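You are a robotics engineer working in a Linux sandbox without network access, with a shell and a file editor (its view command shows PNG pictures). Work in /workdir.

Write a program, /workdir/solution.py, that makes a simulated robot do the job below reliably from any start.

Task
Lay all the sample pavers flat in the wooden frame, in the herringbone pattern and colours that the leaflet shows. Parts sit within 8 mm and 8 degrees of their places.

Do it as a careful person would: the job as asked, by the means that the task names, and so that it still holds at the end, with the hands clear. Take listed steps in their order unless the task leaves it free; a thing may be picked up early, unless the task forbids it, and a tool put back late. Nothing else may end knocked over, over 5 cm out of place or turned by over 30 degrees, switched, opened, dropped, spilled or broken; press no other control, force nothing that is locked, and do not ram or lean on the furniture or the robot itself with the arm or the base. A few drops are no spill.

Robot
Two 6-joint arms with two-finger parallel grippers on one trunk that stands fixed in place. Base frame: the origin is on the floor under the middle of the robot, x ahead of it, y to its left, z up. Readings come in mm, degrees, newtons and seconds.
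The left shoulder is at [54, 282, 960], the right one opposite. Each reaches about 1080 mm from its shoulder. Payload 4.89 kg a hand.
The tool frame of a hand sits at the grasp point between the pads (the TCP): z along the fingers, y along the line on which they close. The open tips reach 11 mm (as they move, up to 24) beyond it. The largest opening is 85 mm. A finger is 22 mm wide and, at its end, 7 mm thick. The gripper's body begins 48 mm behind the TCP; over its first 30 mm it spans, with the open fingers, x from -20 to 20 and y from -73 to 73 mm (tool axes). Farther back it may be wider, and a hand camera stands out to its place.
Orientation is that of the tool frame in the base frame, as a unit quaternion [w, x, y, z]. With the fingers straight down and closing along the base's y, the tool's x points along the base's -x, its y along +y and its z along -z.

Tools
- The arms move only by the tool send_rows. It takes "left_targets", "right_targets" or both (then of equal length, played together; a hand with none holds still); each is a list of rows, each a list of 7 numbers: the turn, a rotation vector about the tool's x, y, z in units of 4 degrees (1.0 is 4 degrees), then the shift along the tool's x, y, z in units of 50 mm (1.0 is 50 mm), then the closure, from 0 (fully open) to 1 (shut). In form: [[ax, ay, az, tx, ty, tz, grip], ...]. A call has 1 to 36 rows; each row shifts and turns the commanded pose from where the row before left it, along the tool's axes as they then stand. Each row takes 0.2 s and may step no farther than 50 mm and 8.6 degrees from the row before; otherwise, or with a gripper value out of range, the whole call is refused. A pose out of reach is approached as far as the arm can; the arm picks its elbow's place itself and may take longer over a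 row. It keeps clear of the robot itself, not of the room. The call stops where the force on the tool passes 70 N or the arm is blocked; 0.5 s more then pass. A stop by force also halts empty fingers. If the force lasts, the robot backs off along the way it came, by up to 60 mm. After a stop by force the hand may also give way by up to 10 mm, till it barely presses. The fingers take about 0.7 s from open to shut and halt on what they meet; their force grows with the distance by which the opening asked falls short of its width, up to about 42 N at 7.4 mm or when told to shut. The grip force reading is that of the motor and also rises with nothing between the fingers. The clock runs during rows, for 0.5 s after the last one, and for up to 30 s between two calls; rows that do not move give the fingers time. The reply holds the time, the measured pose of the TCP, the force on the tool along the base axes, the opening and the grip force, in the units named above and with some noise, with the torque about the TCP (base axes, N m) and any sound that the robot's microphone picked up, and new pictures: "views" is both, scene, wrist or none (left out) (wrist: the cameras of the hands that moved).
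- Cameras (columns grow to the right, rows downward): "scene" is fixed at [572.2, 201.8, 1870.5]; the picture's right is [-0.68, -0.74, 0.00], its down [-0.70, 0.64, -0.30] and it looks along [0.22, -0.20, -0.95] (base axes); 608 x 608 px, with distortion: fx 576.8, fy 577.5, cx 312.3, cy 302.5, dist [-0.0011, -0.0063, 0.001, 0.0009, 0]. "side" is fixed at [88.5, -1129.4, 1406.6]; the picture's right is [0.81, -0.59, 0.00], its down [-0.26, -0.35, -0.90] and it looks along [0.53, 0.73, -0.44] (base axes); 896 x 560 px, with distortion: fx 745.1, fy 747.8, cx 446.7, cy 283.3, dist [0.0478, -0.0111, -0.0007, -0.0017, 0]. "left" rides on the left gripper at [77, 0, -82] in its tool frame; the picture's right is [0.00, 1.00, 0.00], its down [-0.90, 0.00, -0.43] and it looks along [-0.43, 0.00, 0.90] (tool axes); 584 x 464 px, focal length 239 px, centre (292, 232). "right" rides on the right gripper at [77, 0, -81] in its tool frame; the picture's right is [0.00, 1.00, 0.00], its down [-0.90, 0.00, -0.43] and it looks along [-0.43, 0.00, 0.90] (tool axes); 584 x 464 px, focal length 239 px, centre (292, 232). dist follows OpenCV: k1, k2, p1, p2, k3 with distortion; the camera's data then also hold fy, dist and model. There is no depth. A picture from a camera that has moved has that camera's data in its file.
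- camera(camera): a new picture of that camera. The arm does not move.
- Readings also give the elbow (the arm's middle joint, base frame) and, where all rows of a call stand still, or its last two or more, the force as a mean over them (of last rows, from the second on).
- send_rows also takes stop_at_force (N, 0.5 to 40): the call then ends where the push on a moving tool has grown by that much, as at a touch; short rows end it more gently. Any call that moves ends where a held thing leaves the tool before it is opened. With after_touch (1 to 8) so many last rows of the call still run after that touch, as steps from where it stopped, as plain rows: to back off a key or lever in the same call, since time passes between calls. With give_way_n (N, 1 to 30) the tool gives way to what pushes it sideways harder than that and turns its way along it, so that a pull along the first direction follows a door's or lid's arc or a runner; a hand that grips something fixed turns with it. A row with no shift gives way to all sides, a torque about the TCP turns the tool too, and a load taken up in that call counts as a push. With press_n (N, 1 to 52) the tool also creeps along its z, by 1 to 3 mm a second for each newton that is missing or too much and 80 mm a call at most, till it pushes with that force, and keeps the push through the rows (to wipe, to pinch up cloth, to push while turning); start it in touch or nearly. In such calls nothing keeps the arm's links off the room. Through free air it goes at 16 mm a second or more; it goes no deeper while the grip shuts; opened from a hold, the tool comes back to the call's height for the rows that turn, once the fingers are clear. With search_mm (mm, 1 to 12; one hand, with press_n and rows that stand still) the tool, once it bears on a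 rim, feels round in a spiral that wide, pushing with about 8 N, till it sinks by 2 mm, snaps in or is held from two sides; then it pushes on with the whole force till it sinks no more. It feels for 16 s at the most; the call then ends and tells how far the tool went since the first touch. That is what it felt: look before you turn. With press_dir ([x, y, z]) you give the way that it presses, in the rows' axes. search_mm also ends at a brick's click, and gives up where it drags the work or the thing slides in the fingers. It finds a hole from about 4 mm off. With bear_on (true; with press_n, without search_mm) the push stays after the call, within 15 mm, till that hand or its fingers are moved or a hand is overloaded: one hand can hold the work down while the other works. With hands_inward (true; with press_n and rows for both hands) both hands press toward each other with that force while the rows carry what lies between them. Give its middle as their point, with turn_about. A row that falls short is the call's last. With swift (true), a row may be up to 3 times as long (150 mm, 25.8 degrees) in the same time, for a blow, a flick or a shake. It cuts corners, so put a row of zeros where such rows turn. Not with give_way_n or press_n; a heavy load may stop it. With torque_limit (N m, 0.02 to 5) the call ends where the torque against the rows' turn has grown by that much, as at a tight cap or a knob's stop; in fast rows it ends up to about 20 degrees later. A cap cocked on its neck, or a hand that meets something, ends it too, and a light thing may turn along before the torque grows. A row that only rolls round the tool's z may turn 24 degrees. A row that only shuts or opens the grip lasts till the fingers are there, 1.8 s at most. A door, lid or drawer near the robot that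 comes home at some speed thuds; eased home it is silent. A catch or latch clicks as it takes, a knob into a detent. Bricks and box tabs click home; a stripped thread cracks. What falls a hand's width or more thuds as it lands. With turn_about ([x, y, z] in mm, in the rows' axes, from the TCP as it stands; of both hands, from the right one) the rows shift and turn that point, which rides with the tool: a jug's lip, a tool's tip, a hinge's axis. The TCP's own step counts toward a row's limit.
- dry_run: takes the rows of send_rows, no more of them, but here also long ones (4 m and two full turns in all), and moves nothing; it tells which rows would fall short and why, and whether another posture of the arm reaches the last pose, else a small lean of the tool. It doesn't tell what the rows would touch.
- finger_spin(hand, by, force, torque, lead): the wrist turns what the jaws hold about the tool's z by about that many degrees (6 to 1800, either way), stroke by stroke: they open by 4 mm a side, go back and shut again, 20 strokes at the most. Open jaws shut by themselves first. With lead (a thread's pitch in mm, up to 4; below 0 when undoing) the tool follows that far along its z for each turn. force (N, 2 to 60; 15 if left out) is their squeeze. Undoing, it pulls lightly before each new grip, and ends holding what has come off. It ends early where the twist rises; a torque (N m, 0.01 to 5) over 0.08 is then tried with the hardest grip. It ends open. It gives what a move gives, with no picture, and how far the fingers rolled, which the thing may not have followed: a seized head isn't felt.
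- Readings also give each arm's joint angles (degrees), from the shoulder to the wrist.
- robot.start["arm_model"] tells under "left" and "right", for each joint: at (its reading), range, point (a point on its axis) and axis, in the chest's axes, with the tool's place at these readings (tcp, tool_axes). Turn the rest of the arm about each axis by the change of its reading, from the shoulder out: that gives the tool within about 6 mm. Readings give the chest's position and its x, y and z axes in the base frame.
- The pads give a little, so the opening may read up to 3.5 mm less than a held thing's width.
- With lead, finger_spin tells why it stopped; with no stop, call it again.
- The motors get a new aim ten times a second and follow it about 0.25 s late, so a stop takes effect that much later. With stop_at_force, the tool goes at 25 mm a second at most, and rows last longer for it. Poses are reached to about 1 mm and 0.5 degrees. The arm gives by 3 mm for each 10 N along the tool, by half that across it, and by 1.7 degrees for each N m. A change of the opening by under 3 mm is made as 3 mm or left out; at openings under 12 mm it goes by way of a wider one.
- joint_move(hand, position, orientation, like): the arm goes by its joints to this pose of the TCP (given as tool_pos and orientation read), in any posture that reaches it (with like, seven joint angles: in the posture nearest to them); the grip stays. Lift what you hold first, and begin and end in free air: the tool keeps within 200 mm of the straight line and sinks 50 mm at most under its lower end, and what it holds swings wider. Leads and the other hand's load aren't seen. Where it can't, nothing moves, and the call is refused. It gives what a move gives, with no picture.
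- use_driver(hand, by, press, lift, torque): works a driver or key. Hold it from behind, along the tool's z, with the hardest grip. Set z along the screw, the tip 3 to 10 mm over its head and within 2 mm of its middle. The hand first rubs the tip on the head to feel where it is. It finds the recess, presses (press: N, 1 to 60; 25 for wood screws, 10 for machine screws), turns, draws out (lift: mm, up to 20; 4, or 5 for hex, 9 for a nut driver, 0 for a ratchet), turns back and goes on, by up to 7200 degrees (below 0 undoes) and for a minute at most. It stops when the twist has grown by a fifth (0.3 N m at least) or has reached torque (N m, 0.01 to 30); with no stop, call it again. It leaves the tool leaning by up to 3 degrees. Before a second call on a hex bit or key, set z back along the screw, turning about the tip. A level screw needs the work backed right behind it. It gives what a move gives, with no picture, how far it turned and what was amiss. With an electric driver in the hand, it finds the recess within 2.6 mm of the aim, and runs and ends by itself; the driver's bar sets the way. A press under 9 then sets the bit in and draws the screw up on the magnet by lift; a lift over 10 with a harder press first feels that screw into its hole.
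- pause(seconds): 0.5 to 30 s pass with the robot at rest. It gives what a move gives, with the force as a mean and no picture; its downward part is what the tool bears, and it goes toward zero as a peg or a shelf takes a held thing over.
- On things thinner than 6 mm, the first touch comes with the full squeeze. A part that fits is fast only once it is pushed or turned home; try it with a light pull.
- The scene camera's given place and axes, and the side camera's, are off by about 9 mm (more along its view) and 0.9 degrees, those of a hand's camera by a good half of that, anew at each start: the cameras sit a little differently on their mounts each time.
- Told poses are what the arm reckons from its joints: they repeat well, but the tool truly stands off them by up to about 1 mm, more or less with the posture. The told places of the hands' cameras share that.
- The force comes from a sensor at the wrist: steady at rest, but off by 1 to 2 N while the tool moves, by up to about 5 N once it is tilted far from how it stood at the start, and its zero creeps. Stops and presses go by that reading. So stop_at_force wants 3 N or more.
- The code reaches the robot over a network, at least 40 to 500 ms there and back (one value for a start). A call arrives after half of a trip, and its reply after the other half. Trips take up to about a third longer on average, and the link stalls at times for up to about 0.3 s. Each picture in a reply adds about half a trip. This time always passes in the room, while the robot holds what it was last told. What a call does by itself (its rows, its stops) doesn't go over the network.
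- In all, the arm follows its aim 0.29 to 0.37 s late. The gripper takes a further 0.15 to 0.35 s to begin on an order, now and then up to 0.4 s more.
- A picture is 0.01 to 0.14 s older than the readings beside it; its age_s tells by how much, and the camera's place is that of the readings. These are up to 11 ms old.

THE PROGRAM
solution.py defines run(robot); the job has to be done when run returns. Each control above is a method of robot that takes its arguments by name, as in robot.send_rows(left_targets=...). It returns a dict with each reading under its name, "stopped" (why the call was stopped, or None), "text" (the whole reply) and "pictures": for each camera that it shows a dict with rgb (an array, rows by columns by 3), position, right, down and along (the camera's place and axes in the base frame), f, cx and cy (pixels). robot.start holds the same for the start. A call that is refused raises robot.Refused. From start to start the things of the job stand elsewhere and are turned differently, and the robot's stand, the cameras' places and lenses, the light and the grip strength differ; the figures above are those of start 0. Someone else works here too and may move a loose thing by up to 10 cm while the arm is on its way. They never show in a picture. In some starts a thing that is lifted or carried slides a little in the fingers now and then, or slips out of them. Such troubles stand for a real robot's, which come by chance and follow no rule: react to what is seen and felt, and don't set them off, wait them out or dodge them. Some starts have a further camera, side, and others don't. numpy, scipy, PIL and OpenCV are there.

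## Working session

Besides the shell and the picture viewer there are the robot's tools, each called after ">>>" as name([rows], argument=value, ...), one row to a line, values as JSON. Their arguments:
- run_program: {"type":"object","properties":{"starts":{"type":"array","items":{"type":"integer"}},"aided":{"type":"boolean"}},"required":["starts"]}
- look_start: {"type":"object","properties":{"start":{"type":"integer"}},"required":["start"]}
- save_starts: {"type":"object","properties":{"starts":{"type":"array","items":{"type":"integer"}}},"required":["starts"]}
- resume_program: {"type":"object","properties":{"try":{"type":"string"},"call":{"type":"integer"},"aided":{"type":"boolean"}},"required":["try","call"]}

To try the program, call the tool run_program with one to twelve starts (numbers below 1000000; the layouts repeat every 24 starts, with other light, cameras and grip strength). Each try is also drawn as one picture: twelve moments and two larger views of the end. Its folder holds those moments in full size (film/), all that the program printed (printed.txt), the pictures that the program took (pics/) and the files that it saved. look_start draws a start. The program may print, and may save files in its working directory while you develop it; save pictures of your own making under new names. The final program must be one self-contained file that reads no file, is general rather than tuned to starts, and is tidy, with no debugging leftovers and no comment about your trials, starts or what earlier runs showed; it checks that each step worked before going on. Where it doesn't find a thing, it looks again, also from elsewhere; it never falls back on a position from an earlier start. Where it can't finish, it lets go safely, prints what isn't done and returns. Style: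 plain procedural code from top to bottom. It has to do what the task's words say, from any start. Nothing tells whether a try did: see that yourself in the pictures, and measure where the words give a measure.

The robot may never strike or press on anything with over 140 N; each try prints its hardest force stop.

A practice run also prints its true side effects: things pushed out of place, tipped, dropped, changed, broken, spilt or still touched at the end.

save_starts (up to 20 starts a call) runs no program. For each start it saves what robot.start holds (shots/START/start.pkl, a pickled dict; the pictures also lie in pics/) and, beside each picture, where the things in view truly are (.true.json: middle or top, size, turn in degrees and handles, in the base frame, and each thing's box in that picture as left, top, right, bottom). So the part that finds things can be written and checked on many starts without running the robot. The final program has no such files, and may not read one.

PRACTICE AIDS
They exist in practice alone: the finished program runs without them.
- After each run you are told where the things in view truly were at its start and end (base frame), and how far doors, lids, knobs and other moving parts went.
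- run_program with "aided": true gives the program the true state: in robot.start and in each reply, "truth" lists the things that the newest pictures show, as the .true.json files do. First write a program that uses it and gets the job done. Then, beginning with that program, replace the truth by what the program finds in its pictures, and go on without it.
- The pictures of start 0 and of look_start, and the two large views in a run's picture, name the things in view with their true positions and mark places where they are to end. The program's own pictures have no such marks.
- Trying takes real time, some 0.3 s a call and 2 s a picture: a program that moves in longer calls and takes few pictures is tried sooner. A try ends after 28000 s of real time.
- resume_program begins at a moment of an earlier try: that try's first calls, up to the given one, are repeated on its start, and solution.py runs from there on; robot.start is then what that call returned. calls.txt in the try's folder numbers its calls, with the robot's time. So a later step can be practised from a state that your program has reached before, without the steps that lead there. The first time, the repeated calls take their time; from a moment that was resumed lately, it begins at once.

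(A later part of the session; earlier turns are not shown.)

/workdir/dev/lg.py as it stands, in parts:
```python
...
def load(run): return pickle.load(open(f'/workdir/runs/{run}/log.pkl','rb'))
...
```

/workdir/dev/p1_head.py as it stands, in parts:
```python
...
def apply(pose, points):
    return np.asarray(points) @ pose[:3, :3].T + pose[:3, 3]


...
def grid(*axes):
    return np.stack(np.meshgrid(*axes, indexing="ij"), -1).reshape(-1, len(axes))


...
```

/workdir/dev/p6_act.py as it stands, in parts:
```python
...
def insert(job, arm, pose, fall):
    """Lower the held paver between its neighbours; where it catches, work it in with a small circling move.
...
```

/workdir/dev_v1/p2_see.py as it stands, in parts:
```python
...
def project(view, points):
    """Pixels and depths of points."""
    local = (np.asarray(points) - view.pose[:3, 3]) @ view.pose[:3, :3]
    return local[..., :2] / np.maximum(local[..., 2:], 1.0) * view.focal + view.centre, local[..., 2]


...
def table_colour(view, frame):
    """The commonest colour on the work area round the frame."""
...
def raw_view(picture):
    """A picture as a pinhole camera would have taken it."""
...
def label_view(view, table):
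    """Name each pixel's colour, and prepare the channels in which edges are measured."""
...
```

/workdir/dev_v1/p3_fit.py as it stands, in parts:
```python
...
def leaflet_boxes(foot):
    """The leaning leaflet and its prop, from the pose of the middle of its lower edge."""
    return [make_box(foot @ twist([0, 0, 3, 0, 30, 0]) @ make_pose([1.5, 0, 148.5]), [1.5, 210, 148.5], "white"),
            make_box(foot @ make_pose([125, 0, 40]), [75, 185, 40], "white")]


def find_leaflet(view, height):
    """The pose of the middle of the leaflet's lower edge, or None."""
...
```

```bash
cd /workdir/dev; cat p6_act.py
```

```text
# ---------------------------------------------------------------- planning

GRIP_DEPTH = 7.0        # how far down a paver's sides the fingertips go
OFF_CENTRE = 15.0       # a long paver is held this far from its middle if that frees the fingers of its neighbours
LOOK_HEIGHT = 55.0      # of the hand over a grip, for the close look


def turns_of(colour):
    """The turns that leave a paver looking the same."""
    return (0, 90, 180, 270) if colour == "grey" else (0, 180)


def grip_mount(aside=0.0):
    """A held paver's pose in the tool's axes."""
    return inverse(tool_pose([-aside, 0, THICK / 2 - GRIP_DEPTH + tip_reach(40)], 0))


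def grip_for(job, arm, paver, mount, boxes, spare=6.0, room=2.5):
    """The tool pose with which an arm best takes a paver by its upper edge, or None."""
    options = []
    for turn in turns_of(paver.colour):
        pose = paver.pose @ make_pose([0, 0, 0], turn) @ inverse(mount)
        if reachable(arm, pose, spare):
            free = hand_clearance(job, pose, READY, boxes)
            if free >= room:
                options.append((abs(posture(arm, pose)[2]) - 20 * min(free, 8), turn, pose))
    return min(options)[2] if options else None


def fall_height(job, pose, boxes):
    """How far over a pose the hand has to stay because the fingers meet something."""
    return next(height for height in np.arange(0.0, 100) if
                min(hand_clearance(job, shifted(pose, [0, 0, height]), opening, boxes) for opening in (40.0, RELEASE)) >= 0.2)


def setting_poses(job, arm, target, colour, mount):
    """The tool poses with which an arm can set a held paver down at a target, the best first."""
    boxes = things(job)
    leaflet = [box for box in boxes if box.colour == "white"]
    poses = [target @ make_pose([0, 0, 0], turn) @ inverse(mount) for turn in turns_of(colour)]
    poses = [pose for pose in poses if reachable(arm, pose) and reachable(arm, shifted(pose, [0, 0, 40]), 2)
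             and hand_clearance(job, pose, READY, leaflet) > 0]
    return sorted(poses, key=lambda pose: (fall_height(job, pose, boxes) > 3, abs(posture(arm, pose)[2])))


def ways_to_lay(job, slot):
    """How a paver for a slot is best held, and the arms that can lay it so."""
    colour, boxes = PATTERN[slot][0], fixtures(job)
    boxes += [make_paver(PATTERN[number][0], job.frame @ slot_pose(number)) for number in {*range(slot), *job.laid} - {slot}]
    ways = []
    for mount in (grip_mount(),) if colour == "grey" else (grip_mount(), grip_mount(OFF_CENTRE)):
        falls = [min([fall_height(job, pose, boxes) for pose in setting_poses(job, arm, job.frame @ slot_pose(slot), colour, mount)],
                     default=np.inf) for arm in job.arms]
        arms = [arm for arm, fall in zip(job.arms, falls) if fall < min(falls) + 3]
        ways.append((min(falls) + 3 * len(ways), Record(mount=mount, arms=arms)))
    return min(ways, key=lambda way: way[0])[1]


def pressing_pose(job, arm, places, boxes):
    """A tool pose, as little leaned as will do, with which shut fingertips can press on all the given places."""
    heading = np.arctan2(*(places[0] - arm.base)[1::-1])
    for lean in range(0, 50, 5):
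        for roll in (0, 40, -40, 155, -155, 90, -90, 130, -130):
            pose = tool_pose([0, 0, 0], np.degrees(heading) + 8 * arm.side + roll, lean * np.array([np.sin(heading), -np.cos(heading)]))
            pads = apply(pose, grid([-11, 11], [-7.5, 7.5], [tip_reach(SHUT)]))
            lowest = pads[pads[:, 2] < pads[:, 2].min() + 0.5].mean(0)
            poses = [shifted(pose, place - lowest) for place in places]
            if all(reachable(arm, trial, 8) and hand_clearance(job, shifted(trial, [0, 0, 6]), SHUT, boxes) > 3 for trial in poses):
                return poses[0]
    return None


def drag_for(job, paver, way):
    """The shortest straight slide after which a paver can be gripped, best by a wanted arm: arm, tool pose, shift."""
    boxes = things(job, but=paver)
    rim = rim_points(paver)
    room = min(clearance(rim, boxes) - 0.5, 6.0)
    options = []
    for angle in np.radians(np.arange(0, 360, 10)):
        for length in range(10, 330, 10):
            shift = length * np.array([np.cos(angle), np.sin(angle), 0])
            moved = make_paver(paver.colour, shifted(paver.pose, shift))
            if clearance(rim + shift, boxes) < room or not on_table(job, corners_of(moved), 5) \
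                    or options and length > min(options, key=lambda option: option[0])[0] + 60:
                break
            able = [arm for arm in job.arms if grip_for(job, arm, moved, way.mount, boxes, 18.0, 7.0) is not None]
            if able:
                useful = any(arm is other for arm in able for other in way.arms)
                options.append((length + (0 if useful else 200), shift))
                if useful:
                    break
    top = paver.pose[:3, 3] + [0, 0, THICK / 2]
    for _, shift in sorted(options, key=lambda option: option[0])[:8]:
        for arm in sorted(job.arms, key=lambda arm: np.linalg.norm(top - arm.base)):
            pose = pressing_pose(job, arm, top + np.outer(np.linspace(0, 1, 5), shift), boxes)
            if pose is not None:
                return arm, pose, shift
    return None


def free_place(job, arm, way):
    """A tool pose that sets the held paver on a free part of the table, where it can be taken in a given way."""
    boxes, takers = things(job), way.arms
    level = table_height(job) + THICK / 2
    spots = grid(np.arange(WORK_LOW[0], WORK_HIGH[0], 12.0), np.arange(WORK_LOW[1], WORK_HIGH[1], 12.0), [level])
    spots = spots[np.min([distance_to(box, spots) for box in boxes], axis=0) > 36]
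    spots = spots[np.any([np.linalg.norm((spots - taker.base)[:, :2], axis=1) < 910 for taker in takers], axis=0)]
    spots = spots[np.linalg.norm((spots - arm.base)[:, :2], axis=1) < 910]
    for room in (25.0, 16.0):
        for spot in spots[np.argsort(np.linalg.norm(spots - arm.pose[:3, 3], axis=1))]:
            for yaw in (90, 0, 45, 135):
                paver = make_paver(arm.held.colour, make_pose(spot, yaw))
                if on_table(job, corners_of(paver), room) and clearance(rim_points(paver), boxes) > room \
                        and any(grip_for(job, taker, paver, way.mount, boxes, 14.0, 6.0) is not None for taker in takers):
                    for pose in setting_poses(job, arm, paver.pose, paver.colour, arm.held.pose):
                        if hand_clearance(job, pose, READY, boxes) > 4:
                            return pose
    return None


def next_plan(job, slot):
    """What to do next for a slot: which paver, which arm, its tool pose, and the shift if it is to be slid."""
    colour = PATTERN[slot][0]
    pavers = [paver for paver in job.loose if paver.colour == colour]
    slots = [number for number in range(slot, len(PATTERN)) if PATTERN[number][0] == colour and number not in job.laid]
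    if not pavers:
        return None
    layers = [job.ways[number].arms for number in slots]
    mount = job.ways[slot].mount
    grips = [{arm.name: grip_for(job, arm, paver, mount, things(job, but=paver)) for arm in job.arms} for paver in pavers]
    costs = np.zeros((len(pavers), len(slots)))
    for (i, paver), (j, arms) in itertools.product(enumerate(pavers), enumerate(layers)):
        nearest = min(job.arms, key=lambda arm: np.linalg.norm(paver.pose[:3, 3] - arm.base))
        if not any(grips[i][arm.name] is not None for arm in arms):
            grippable = any(grip is not None for grip in grips[i].values())
            costs[i, j] = 3.0 if grippable or all(arm is not nearest for arm in arms) else 0.3 * (j == 0)
        if j == 0:
            costs[i, j] += np.linalg.norm(paver.pose[:3, 3] - job.frame[:3, 3]) / 5000 - 0.2 * (paver.view is job.view) - 100

    def total(i):
        rest = np.delete(np.delete(costs, i, 0), 0, 1)
        return costs[i, 0] + rest[linear_sum_assignment(rest)].sum()

    for i in sorted(range(len(pavers)), key=total):
        able = [arm for arm in job.arms if grips[i][arm.name] is not None]
        if able:
            arm = min(able, key=lambda arm: (all(arm is not other for other in layers[0]), arm.parked))
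            return Record(paver=pavers[i], arm=arm, pose=grips[i][arm.name], shift=None)
        drag = drag_for(job, pavers[i], job.ways[slot])
        if drag is not None:
            return Record(paver=pavers[i], arm=drag[0], pose=drag[1], shift=drag[2])
    return None


# ---------------------------------------------------------------- handling

def holding(arm):
    return 34 < arm.width < 46


def look_closely(job, plan):
    """Look at the plan's paver from just above it."""
    arm, pose = plan.arm, shifted(plan.pose, [0, 0, LOOK_HEIGHT])
    while not reachable(arm, pose, 2) and posture(arm, pose)[0] < 2:
        pose = shifted(pose, unit((arm.base - pose[:3, 3]) * [1, 1, 0]) * 3)
    bring(job, arm, pose, WIDE, rest=2)
    job.view = look(job, arm)
    note_pavers(job, job.view)


def slide(job, plan):
    """Press lightly on a paver's top with shut fingers and draw it along the table."""
    arm = plan.arm
    bring(job, arm, shifted(plan.pose, [0, 0, 8]), SHUT, rest=2)
    if feel_down(job, arm, shifted(plan.pose, [0, 0, -6]), 4.0):
        down = (arm.aim[:3, :3].T @ [0, 0, -1]).tolist()
        move(job, arm, [shifted(arm.aim, plan.shift)], stride=8.0, press_n=6, press_dir=down)
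        plan.paver.pose = shifted(plan.paver.pose, plan.shift)
    move(job, arm, [shifted(arm.aim, [0, 0, 25])])


def measure_held(job, arm, view):
    """Measure how the paver lies in the fingers. Returns whether the view shows it clearly."""
    before = view.tool @ arm.held.pose
    pose, share, count = fit([view], [make_paver(arm.held.colour, before)], [], [8, 0.5, 6, 0.3, 10, 0.5], (12, 6, 3, 1.5), creases=True)
    change = untwist(inverse(before) @ pose)
    report('held', share, count, change)
    if abs(change[4]) < 2.5 and abs(change[2]) < 1.5:
        paver = make_paver(arm.held.colour, before @ make_pose([*change[:2], 0]))
        pose, share, count = fit([view], [paver], [], [2, 0.5, 0.3, 0, 0.1, 0.3], (2, 1.5))
    if share > 0.6:
        arm.held.pose = inverse(view.tool) @ pose
    return share > 0.6


def pick(job, plan):
    """Take a paver by its upper edge and lift it. Returns whether it is held."""
    arm = plan.arm
    move(job, arm, [shifted(plan.pose, [0, 0, GRIP_DEPTH + 8])], READY, rest=1)
    if feel_down(job, arm, plan.pose):
        move(job, arm, [shifted(arm.aim, [0, 0, 30])])
        return False
    set_opening(job, arm, SHUT)
    if not holding(arm):
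        report('MISSED', arm.width)
        set_opening(job, arm, READY)
        move(job, arm, [shifted(arm.aim, [0, 0, 30])])
        return False
    job.loose = [paver for paver in job.loose if paver is not plan.paver]
    mount = grip_mount()
    mount[[0, 2], 3] = apply(inverse(arm.pose), plan.paver.pose[:3, 3])[[0, 2]]
    arm.held = make_paver(plan.paver.colour, mount)
    move(job, arm, [shifted(arm.aim, [0, 0, THICK + BED_HEIGHT + 12])], rest=2)
    if holding(arm):
        measure_held(job, arm, look(job, arm))
    return still_held(job, arm)


def still_held(job, arm):
    if not holding(arm):
        report('LOST', arm.pose[:3, 3])
        arm.held = None
        job.lost = arm.pose[:3, 3]
    return arm.held is not None


def put_aside(job, arm, way):
    pose = free_place(job, arm, way)
    if pose is None:
        raise Stuck("there is no free place on the table")
    bring(job, arm, shifted(pose, [0, 0, 12]))
    if not still_held(job, arm):
        return
    feel_down(job, arm, shifted(pose, [0, 0, -6]), 4.0)
    paver = make_paver(arm.held.colour, make_pose(pose[:3, 3] * [1, 1, 0] + [0, 0, table_height(job) + THICK / 2], yaw_of(pose)))
    paver.grain, paver.view = 3.0, None
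    job.loose.append(paver)
    let_go(job, arm, READY)
    move(job, arm, [shifted(arm.aim, [0, 0, 30])])


def let_go(job, arm, opening):
    set_opening(job, arm, opening)
    arm.held = None


def roomiest_pose(job, slot):
    """The pose near a slot's own that keeps farthest from the rails and from the pavers as they lie."""
    paver = make_paver(PATTERN[slot][0], job.frame @ slot_pose(slot))
    rim = edge_samples(paver.half * [1, 1, 0], [*(paver.half[:2] // 2).astype(int), 0])[0]
    near = [box for box in rails_of(job.frame) + laid_pavers(job) if distance_to(box, apply(paver.pose, rim)).min() < 8]

    def crowding(values):
        points = apply(paver.pose @ twist(values), rim)
        return np.array([max(1.5 - distance_to(box, points).min(), 0) for box in near])

    values = least_squares(lambda trial: [*crowding([*trial[:2], 0, 0, 0, trial[2]]), *trial * [0.5, 0.5, 0.8]], np.zeros(3)).x
    report('roomiest', slot, values, crowding([*values[:2], 0, 0, 0, values[2]]).max())
    return paver.pose @ make_pose([*values[:2], 0], values[2])


def insert(job, arm, pose, fall):
    """Lower the held paver between its neighbours; where it catches, work it in with a small circling move.

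    The pose is the hand's with the paver on the bed. Returns whether it has come down to within fall of that."""
    last = np.inf
    for force in (5.0, 7.0, 10.0, 13.0, 16.0):
        feel_down(job, arm, shifted(pose, [0, 0, fall - 3]), force, 1.5)
        height = arm.pose[2, 3] - pose[2, 3]
        report('down', height, fall, (arm.pose - pose)[:2, 3], arm.force, arm.width)
        if height < fall + 2.5:
            return True
        if height > last - 0.5 or not holding(arm):
            return False
        last = height
        corners = [(0, 1), (1, 1), (1, -1), (-1, -1), (-1, 1), (0, 1), (0, 0)]
        move(job, arm, [shifted(pose, [*job.frame[:2, :2] @ corner * 1.8, height - 0.3 * number])
                        for number, corner in enumerate(corners)], stride=1.3)
    return False


def lay(job, arm, slot):
    """Lower the held paver into its slot and let it go. Returns whether it was let go there."""
    colour = arm.held.colour
    target = job.frame @ slot_pose(slot)
    pose = setting_poses(job, arm, target, colour, arm.held.pose)[0]
    turn = inverse(target) @ pose @ arm.held.pose
    bring(job, arm, shifted(pose, [0, 0, THICK + 8]), rest=2)
    if not still_held(job, arm):
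        return False
    view = look(job, arm)
    measure_held(job, arm, view)
    note_frame(job, view, [make_paver(colour, view.tool @ arm.held.pose)])
    pose = roomiest_pose(job, slot) @ turn @ inverse(arm.held.pose)
    move(job, arm, [shifted(pose, [0, 0, THICK + 3])], rest=1)
    fall = fall_height(job, pose, things(job))
    if not insert(job, arm, pose, fall):
        move(job, arm, [shifted(arm.aim, [0, 0, 10]), shifted(pose, [0, 0, THICK + 8])])
        return False
    if fall > 3:
        move(job, arm, [shifted(arm.aim, [0, 0, 1.0])])
    released = inverse(job.frame) @ arm.pose @ arm.held.pose @ inverse(turn)
    report('release', slot, fall, untwist(inverse(slot_pose(slot)) @ released), arm.force)
    let_go(job, arm, RELEASE)
    job.laid[slot] = make_pose([*released[:2, 3], THICK / 2], yaw_of(released))
    move(job, arm, [shifted(arm.aim, [0, 0, 12])])
    travel(job, arm, shifted(pose, [0, 0, 45]), WIDE, rest=3)
    job.view = look(job, arm)
    note_frame(job, job.view)
    note_laid(job, job.view, slot)
    return True


# ---------------------------------------------------------------- the job

def new_job(robot):
    start = robot.start
    arms = [Record(name=name, side=side, base=np.add(start["chest position"], start["arm_model"][name]["point"][0]),
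                   offset=np.zeros(3), opening=WIDE, readings=1, held=None, parked=False, calibrated=False)
            for name, side in (("right", -1), ("left", 1))]
    job = Record(robot=robot, arms=arms, frame=None, leaflet=None, outline=None, loose=[], laid={}, view=None, lost=None,
                 table_colour={}, camera_error={name: np.zeros(6) for name in ("left", "right", "scene")})
    take_readings(job, start)
    for arm in arms:
        arm.aim = arm.pose
        arm.mount = inverse(arm.pose) @ raw_view(start["pictures"][arm.name]).told
    return job


def work(job):
    survey(job)
    job.ways = [ways_to_lay(job, slot) for slot in range(len(PATTERN))]
    report('ways', [(int(way.mount[0, 3]), ''.join(arm.name[0] for arm in way.arms)) for way in job.ways])
    for _ in range(80):
        slot = next((slot for slot in range(len(PATTERN)) if slot not in job.laid), None)
        if slot is None:
            return
        plan = next_plan(job, slot)
        if plan is None:
            raise Stuck("no paver")
        arm = plan.arm
        if job.view is None or plan.paver.view is not job.view or job.view.arm is not arm or plan.paver.grain > 1.0 \
                or np.linalg.norm((plan.pose - arm.aim)[:2, 3]) > 40 or np.abs(plan.pose - arm.aim)[:3, :3].max() > 0.5:
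            look_closely(job, plan)
            continue
        job.view = None
        report('plan', slot, arm.name, plan.paver.colour, plan.paver.pose[:3, 3], yaw_of(plan.paver.pose), plan.paver.score, plan.paver.share, plan.shift)
        if plan.shift is not None:
            slide(job, plan)
        elif pick(job, plan):
            if any(arm is other for other in job.ways[slot].arms):
                for _ in range(2):
                    if arm.held is None or lay(job, arm, slot):
                        break
            if arm.held is not None:
                put_aside(job, arm, job.ways[slot])
        if job.lost is not None:
            move(job, arm, [shifted(arm.aim, [0, 0, 40])], WIDE, rest=2)
            look(job, arm)
            park(job, arm)
            look(job)
            raise Stuck("lost")


def run(robot):
    job = new_job(robot)
    try:
        work(job)
    except Stuck as reason:
        print("Not done:", reason)
    for arm in job.arms:
        park(job, arm)
```

View /workdir/start0/pics/000_scene.png

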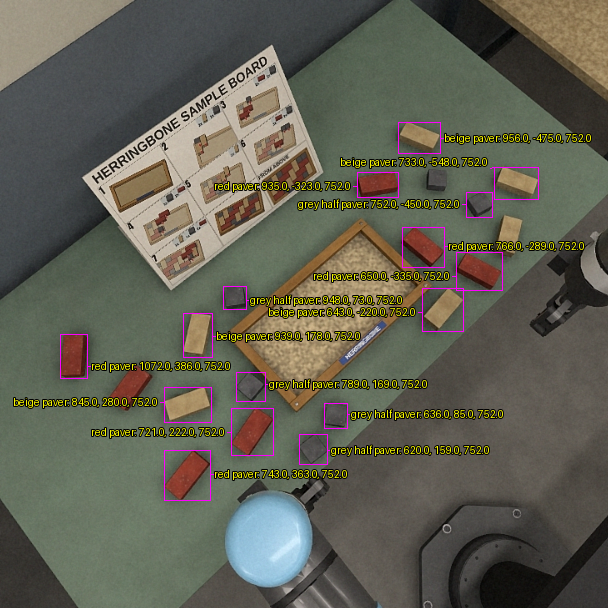

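```bash
cd /workdir; ls runs; ls runs/008_start4; head -60 runs/008_start4/log.txt; cat runs/008_start4/printed.txt; nproc; ls shots | wc -l; ls shots/1 shots/1/pics
```

```text
003_start0
004_start0
005_start0
006_start0
007_start0
008_start1
008_start2
008_start3
008_start4
calls.txt
film
film.png
log.pkl
log.txt
pics
printed.txt
solution.py
[15] calibrated right [ 5.1  -1.12 -7.53 -0.07  0.13 -0.44 -4.    5.24  6.25  0.44] 0.88 0.14
[28] calibrated left [ 1.65 -3.61  6.64  0.21  0.38 -0.3  -0.08  0.64 -0.2   0.  ] 0.86 0.18
[28] survey [ 794.51 -149.57  750.31] -89.88 [ 10.72 -29.35   2.48  -1.03  -0.66   0.77] 19
[28] ways [(0, 'rl'), (-15, 'rl'), (-15, 'rl'), (-15, 'rl'), (-15, 'rl'), (0, 'r'), (0, 'rl'), (-15, 'r'), (-15, 'r'), (-15, 'r'), (-15, 'r'), (0, 'rl'), (-15, 'r'), (0, 'r'), (0, 'r'), (-15, 'r'), (0, 'r'), (-15, 'r'), (0, 'r')]
[30] plan 0 left grey [633.36 -32.33 752.31] 6.36 1.0 0.94 None
[33] MISSED 0.0
[41] plan 0 left grey [638.87 293.8  752.31] 34.61 1.0 0.89 None
[46] held 1.0 60 [ 0.37  0.14 -0.51 -0.05 -0.78 -0.02]
[48] held 0.7 60 [-0.1   0.1   0.28 -0.11  0.31  0.32]
[48] frame 0.96 95 [-0.    0.23  0.05  0.    0.    0.  ]
[48] roomiest 0 [0. 0. 0.] 0.0
[50] down -0.12 0.0 [ 0.44 -0.31] [0.  0.4 3.2] 40.0
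[50] release 0 0.0 [ 0.42  0.52 -0.12  0.17 -0.23 -0.19] [0.  0.4 3.2]
[54] frame 0.94 132 [-0.02  0.22  0.06  0.    0.   -0.01]
[54] laid 0 score 0.9 0.97 66 [ 0.27  0.25 -0.29] coarse [-0.16  1.73 -0.1 ] moved [-0.15 -0.27 -0.1 ]
[56] plan 1 left beige [ 635.34 -281.72  752.42] 103.96 0.98 1.0 None
[61] held 1.0 91 [-0.83  0.15  0.55 -0.05 -0.02 -0.12]
[63] held 0.95 91 [ 0.44 -0.07 -0.72  0.04 -0.82  0.11]
[63] frame 0.97 107 [-0.21 -0.22 -0.07  0.    0.   -0.01]
[63] roomiest 1 [-0.02 -0.25 -0.06] 0.06
[65] down 0.39 0.0 [0.  0.1] [0.1 0.8 0.6] 40.0
[65] release 1 0.0 [-0.02 -0.13  0.39  0.    0.01 -0.  ] [0.1 0.8 0.6]
[69] frame 0.98 126 [ 0.15  0.15 -0.08  0.    0.   -0.02]
[69] laid 1 score 0.47 0.89 92 [ 0.25  0.15 -0.19] coarse [ 1.26  0.28 -0.19] moved [ 0.26  0.28 -0.19]
[71] plan 2 left beige [923.52  97.89 752.27] 3.9 1.0 1.0 None
[76] held 1.0 91 [-0.48  0.11  0.15  0.17 -0.45 -0.12]
[78] held 0.79 91 [-0.36  0.21  1.57 -0.   -2.07  0.46]
[78] frame 0.93 166 [-0.34 -0.14 -0.11  0.    0.    0.03]
[78] roomiest 2 [0.   0.13 0.  ] 0.15
[80] down 3.09 2.0 [ 0.24 -0.26] [-0.1  0.2 -1.1] 40.0
[80] release 2 2.0 [ 0.35 -0.16  3.15 -0.01 -0.25 -0.09] [-0.1  0.2 -1.1]
[84] frame 0.89 236 [ 0.02 -0.13  0.07  0.    0.   -0.  ]
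[84] laid 2 score 0.63 0.88 94 [ 0.93  0.01 -0.17] coarse [ 2.58  0.17 -0.08] moved [ 0.58  0.17 -0.08]
[86] plan 3 left red [916.38 292.27 752.23] 38.57 1.0 1.0 None
[91] held 1.0 91 [-0.02  0.18 -0.25 -0.02 -0.81 -0.02]
[93] held 0.95 91 [ 0.16  0.05 -0.36  0.06 -0.7   0.04]
[93] frame 0.98 105 [ 0.2   0.03 -0.12  0.    0.    0.01]
[93] roomiest 3 [0. 0. 0.] 0.0
[95] down 0.26 0.0 [ 0.2  -0.06] [0.  0.  0.4] 40.0
[95] release 3 0.0 [ 0.03  0.14  0.28 -0.08  0.08  0.06] [0.  0.  0.4]
[99] frame 0.97 158 [ 0.05 -0.26  0.13  0.    0.   -0.02]
[99] laid 3 score 0.84 0.98 94 [-0.01  0.14  0.09] coarse [-2.03 -0.    0.04] moved [-0.03 -0.01  0.04]
[101] plan 4 left red [963.55 183.01 752.23] 15.56 1.0 1.0 [-12.86  15.32   0.  ]
[107] plan 4 left red [952.63 196.93 752.23] 15.85 1.0 1.0 None
[112] held 1.0 91 [ 0.11  0.15 -0.25 -0.14 -0.5   0.02]
[114] held 0.9 92 [ 0.04  0.2   0.94 -0.12 -2.39  0.2 ]
[114] frame 0.97 140 [ 0.   -0.18  0.02  0.    0.    0.01]
[114] roomiest 4 [-0.    0.16 -0.  ] 0.04
[116] down 0.41 0.0 [ 0.81 -0.54] [-0.1  0.4 -0.1] 40.0
[116] release 4 0.0 [ 0.6   0.79  0.39 -0.24 -0.11  0.25] [-0.1  0.4 -0.1]
[120] frame 0.99 167 [0.17 0.13 0.   0.   0.   0.  ]
[120] laid 4 score 0.87 0.91 94 [0.31 0.68 0.43] coarse [-2.29 -0.09  0.17] moved [-0.29 -0.11  0.17]
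[123] plan 5 right grey [638.18  60.22 752.26] 18.14 1.0 0.85 None
[128] held 0.97 62 [ 0.02 -0.01 -0.23 -0.03 -1.22 -0.28]
[130] held 0.77 60 [-0.08 -0.08  0.25 -0.06  1.84 -0.17]
[130] frame 0.84 132 [ 0.33  0.4  -0.1   0.    0.    0.01]
[130] roomiest 5 [0. 0. 0.] 0.0
[132] down 0.06 0.0 [ 1.18 -0.62] [ 0.  -1.   2.9] 40.0
[132] release 5 0.0 [ 0.55  1.18  0.06 -0.    0.13 -0.09] [ 0.  -1.   2.9]
[136] frame 0.86 176 [-0.12 -0.07 -0.08  0.    0.    0.01]
[33] MISSED 0.0
real 517 cpu 21 robot 620
2
40
shots/1:
pics
start.pkl

shots/1/pics:
000_left.json
000_left.png
000_left.true.json
000_right.json
000_right.png
000_right.true.json
000_scene.json
000_scene.png
000_scene.true.json
000_side.json
000_side.png
000_side.true.json
```

```bash
cd /workdir/dev; cat t_sand.py t_leaf.py; cat ../runs/008_start1/log.txt; tail -5 ../runs/008_start2/log.txt ../runs/008_start3/log.txt; python3 - <<'E'
import json
print(json.dumps(json.load(open('/workdir/shots/1/pics/000_scene.true.json')))[:900])
E
```

```text
import sys; sys.path.insert(0,'/workdir/dev')
from lg import *
ims=[]
def pic(v): return np.uint8(np.clip(v.rgb*1.3,0,255))[...,::-1]
for run,sel in (('008_start2',lambda L:L[-2]),('008_start2',lambda L:[e for e in L if e['n']==58][0]),('008_start4',lambda L:[e for e in L if e['n']==214][0]),('008_start1',lambda L:L[1])):
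    L=load(run); job,arm=restore(sel(L)); v=view_of(job,arm)
    g=np.log(v.rgb.sum(2)+6)
    fine=np.abs(cv2.GaussianBlur(g,(0,0),1.2)-cv2.GaussianBlur(g,(0,0),2.5))
    k=cv2.getStructuringElement(cv2.MORPH_ELLIPSE,(9,9))
    rough=cv2.morphologyEx(fine,cv2.MORPH_CLOSE,k)
    bed=outline_mask(v,apply(job.frame,grid([-60,150],[-70,70],[0])))&(v.labels==LABEL['beige'])
    print(np.percentile(rough[bed],[1,5,25,50])*100, 'table',np.percentile(rough[v.labels==0],[50,75,90])*100)
    ims.append(np.vstack([pic(v),cv2.applyColorMap(np.uint8(np.clip(rough/0.04*255,0,255)),cv2.COLORMAP_JET)]))
cv2.imwrite('v/a.png',cv2.resize(np.hstack(ims),None,fx=.8,fy=.8,interpolation=cv2.INTER_AREA))
exec(open('dev/p1_head.py').read()); exec(open('dev/p2_see.py').read())
import pickle,sys
np.set_printoptions(precision=1,suppress=True,linewidth=200)
obs=[]
for s in range(40):
    d=pickle.load(open(f'shots/{s}/start.pkl','rb'))
    for n in ('scene','side'):
        v=raw_view(d['pictures'][n]); label_view(v,table_colour(v,None))
        m=(v.labels==LABEL['white']).astype('uint8'); m=cv2.morphologyEx(m,cv2.MORPH_CLOSE,np.ones((3,3)))
        cs,_=cv2.findContours(m,cv2.RETR_EXTERNAL,cv2.CHAIN_APPROX_SIMPLE)
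        for c in cs:
            if cv2.contourArea(c)<8000: continue
            q=cv2.approxPolyDP(c,4,True)[:,0]
            if len(q)!=4 or q.min()<3 or (q>np.array(m.shape[::-1])-4).any(): continue
            P=back_project(v,q,860)
            if abs(P.mean(0)[0]-1100)<150 and abs(P.mean(0)[1])<300: obs.append((s%24,n,v,q))
def corners(x,k):
    w,l,lean,z0=x[:4]; c,s=np.cos(np.radians(lean)),np.sin(np.radians(lean))
    return apply(make_pose([*x[4+3*k:6+3*k],740+z0],x[6+3*k]),[[0,w/2,0],[0,-w/2,0],[l*s,w/2,l*c],[l*s,-w/2,l*c]])
def res(x):
    R=[]
    for k,n,v,q in obs:
        u=project(v,corners(x,k))[0]; i,j=linear_sum_assignment(np.linalg.norm(u[:,None]-q,axis=2)); r=u[i]-q[j]
        R.append((r-0.8*r.mean(0)).ravel())
    return np.concatenate(R+[(x[4:]-[1020,-50,0]*24)*1e-3])
r=least_squares(res,[400,300,30,0]+[1020,-50,0]*24,loss='soft_l1')
print(len(obs),r.x[:4],np.median(abs(r.fun))); print(r.x[4:].reshape(-1,3).T)
[15] calibrated right [  5.82  -9.52   7.91  -0.53  -0.23  -2.01  -0.94  -2.38 -16.25   2.14] 0.33 0.13
{"time_s": 0.0, "things": [{"name": "grey half paver", "centre": [768.0, 428.0, 752.0], "size": [40.0, 40.0, 24.0], "yaw": 140.0, "tilt": 0, "foot_top_z": [740.0, 764.0], "box": [144, 263, 165, 281]}, {"name": "beige paver", "centre": [653.0, -265.0, 752.0], "size": [82.0, 40.0, 24.0], "yaw": -154.0, "tilt": 0, "foot_top_z": [740.0, 764.0], "box": [383, 326, 408, 358]}, {"name": "beige paver", "centre": [942.0, 53.0, 752.0], "size": [82.0, 40.0, 24.0], "yaw": 129.0, "tilt": 0, "foot_top_z": [740.0, 764.0], "box": [278, 216, 309, 242]}, {"name": "grey half paver", "centre": [908.0, 286.0, 752.0], "size": [40.0, 40.0, 24.0], "yaw": -20.0, "tilt": 0, "foot_top_z": [740.0, 764.0], "box": [202, 222, 222, 242]}, {"name": "red paver", "centre":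 [977.0, -557.0, 752.0], "size": [82.0, 40.0, 24.0], "yaw": -157.0, "tilt": 0, "foot_top_z": [740.0, 764.0], "box": [494, 226, 520, 257]}, {"name": "red tail: option used in invalid context -- 5
```

```bash
cd /workdir; cat > dev/t_leaf2.py <<'E'
import sys; sys.path.insert(0,'/workdir/dev')
from lg import *
ims=[]
for s in range(24):
    d=pickle.load(open(f'shots/{s}/start.pkl','rb'))
    best=None
    for n in ('scene',):
        v=raw_view(d['pictures'][n]); label_view(v,table_colour(v,None))
        foot=find_leaflet(v,740)
        if foot is None: print(s,'none'); continue
        b=leaflet_boxes(foot)[0]
        P=apply(b.pose,grid([-1.5],np.linspace(80,-215,236),np.linspace(-30,-150,96)))
        px=project(v,P)[0].reshape(236,96,2).transpose(1,0,2)
        ims.append(cv2.remap(v.rgb,np.float32(px),None,cv2.INTER_CUBIC))
while len(ims)<24: ims.append(ims[0]*0)
m=np.vstack([np.hstack(ims[i*4:i*4+4]) for i in range(6)])
cv2.imwrite('v/a.png',np.uint8(np.clip(m*1.3,0,255))[...,::-1])
E
python3 dev/t_leaf2.py
```

```text
(no output)
```

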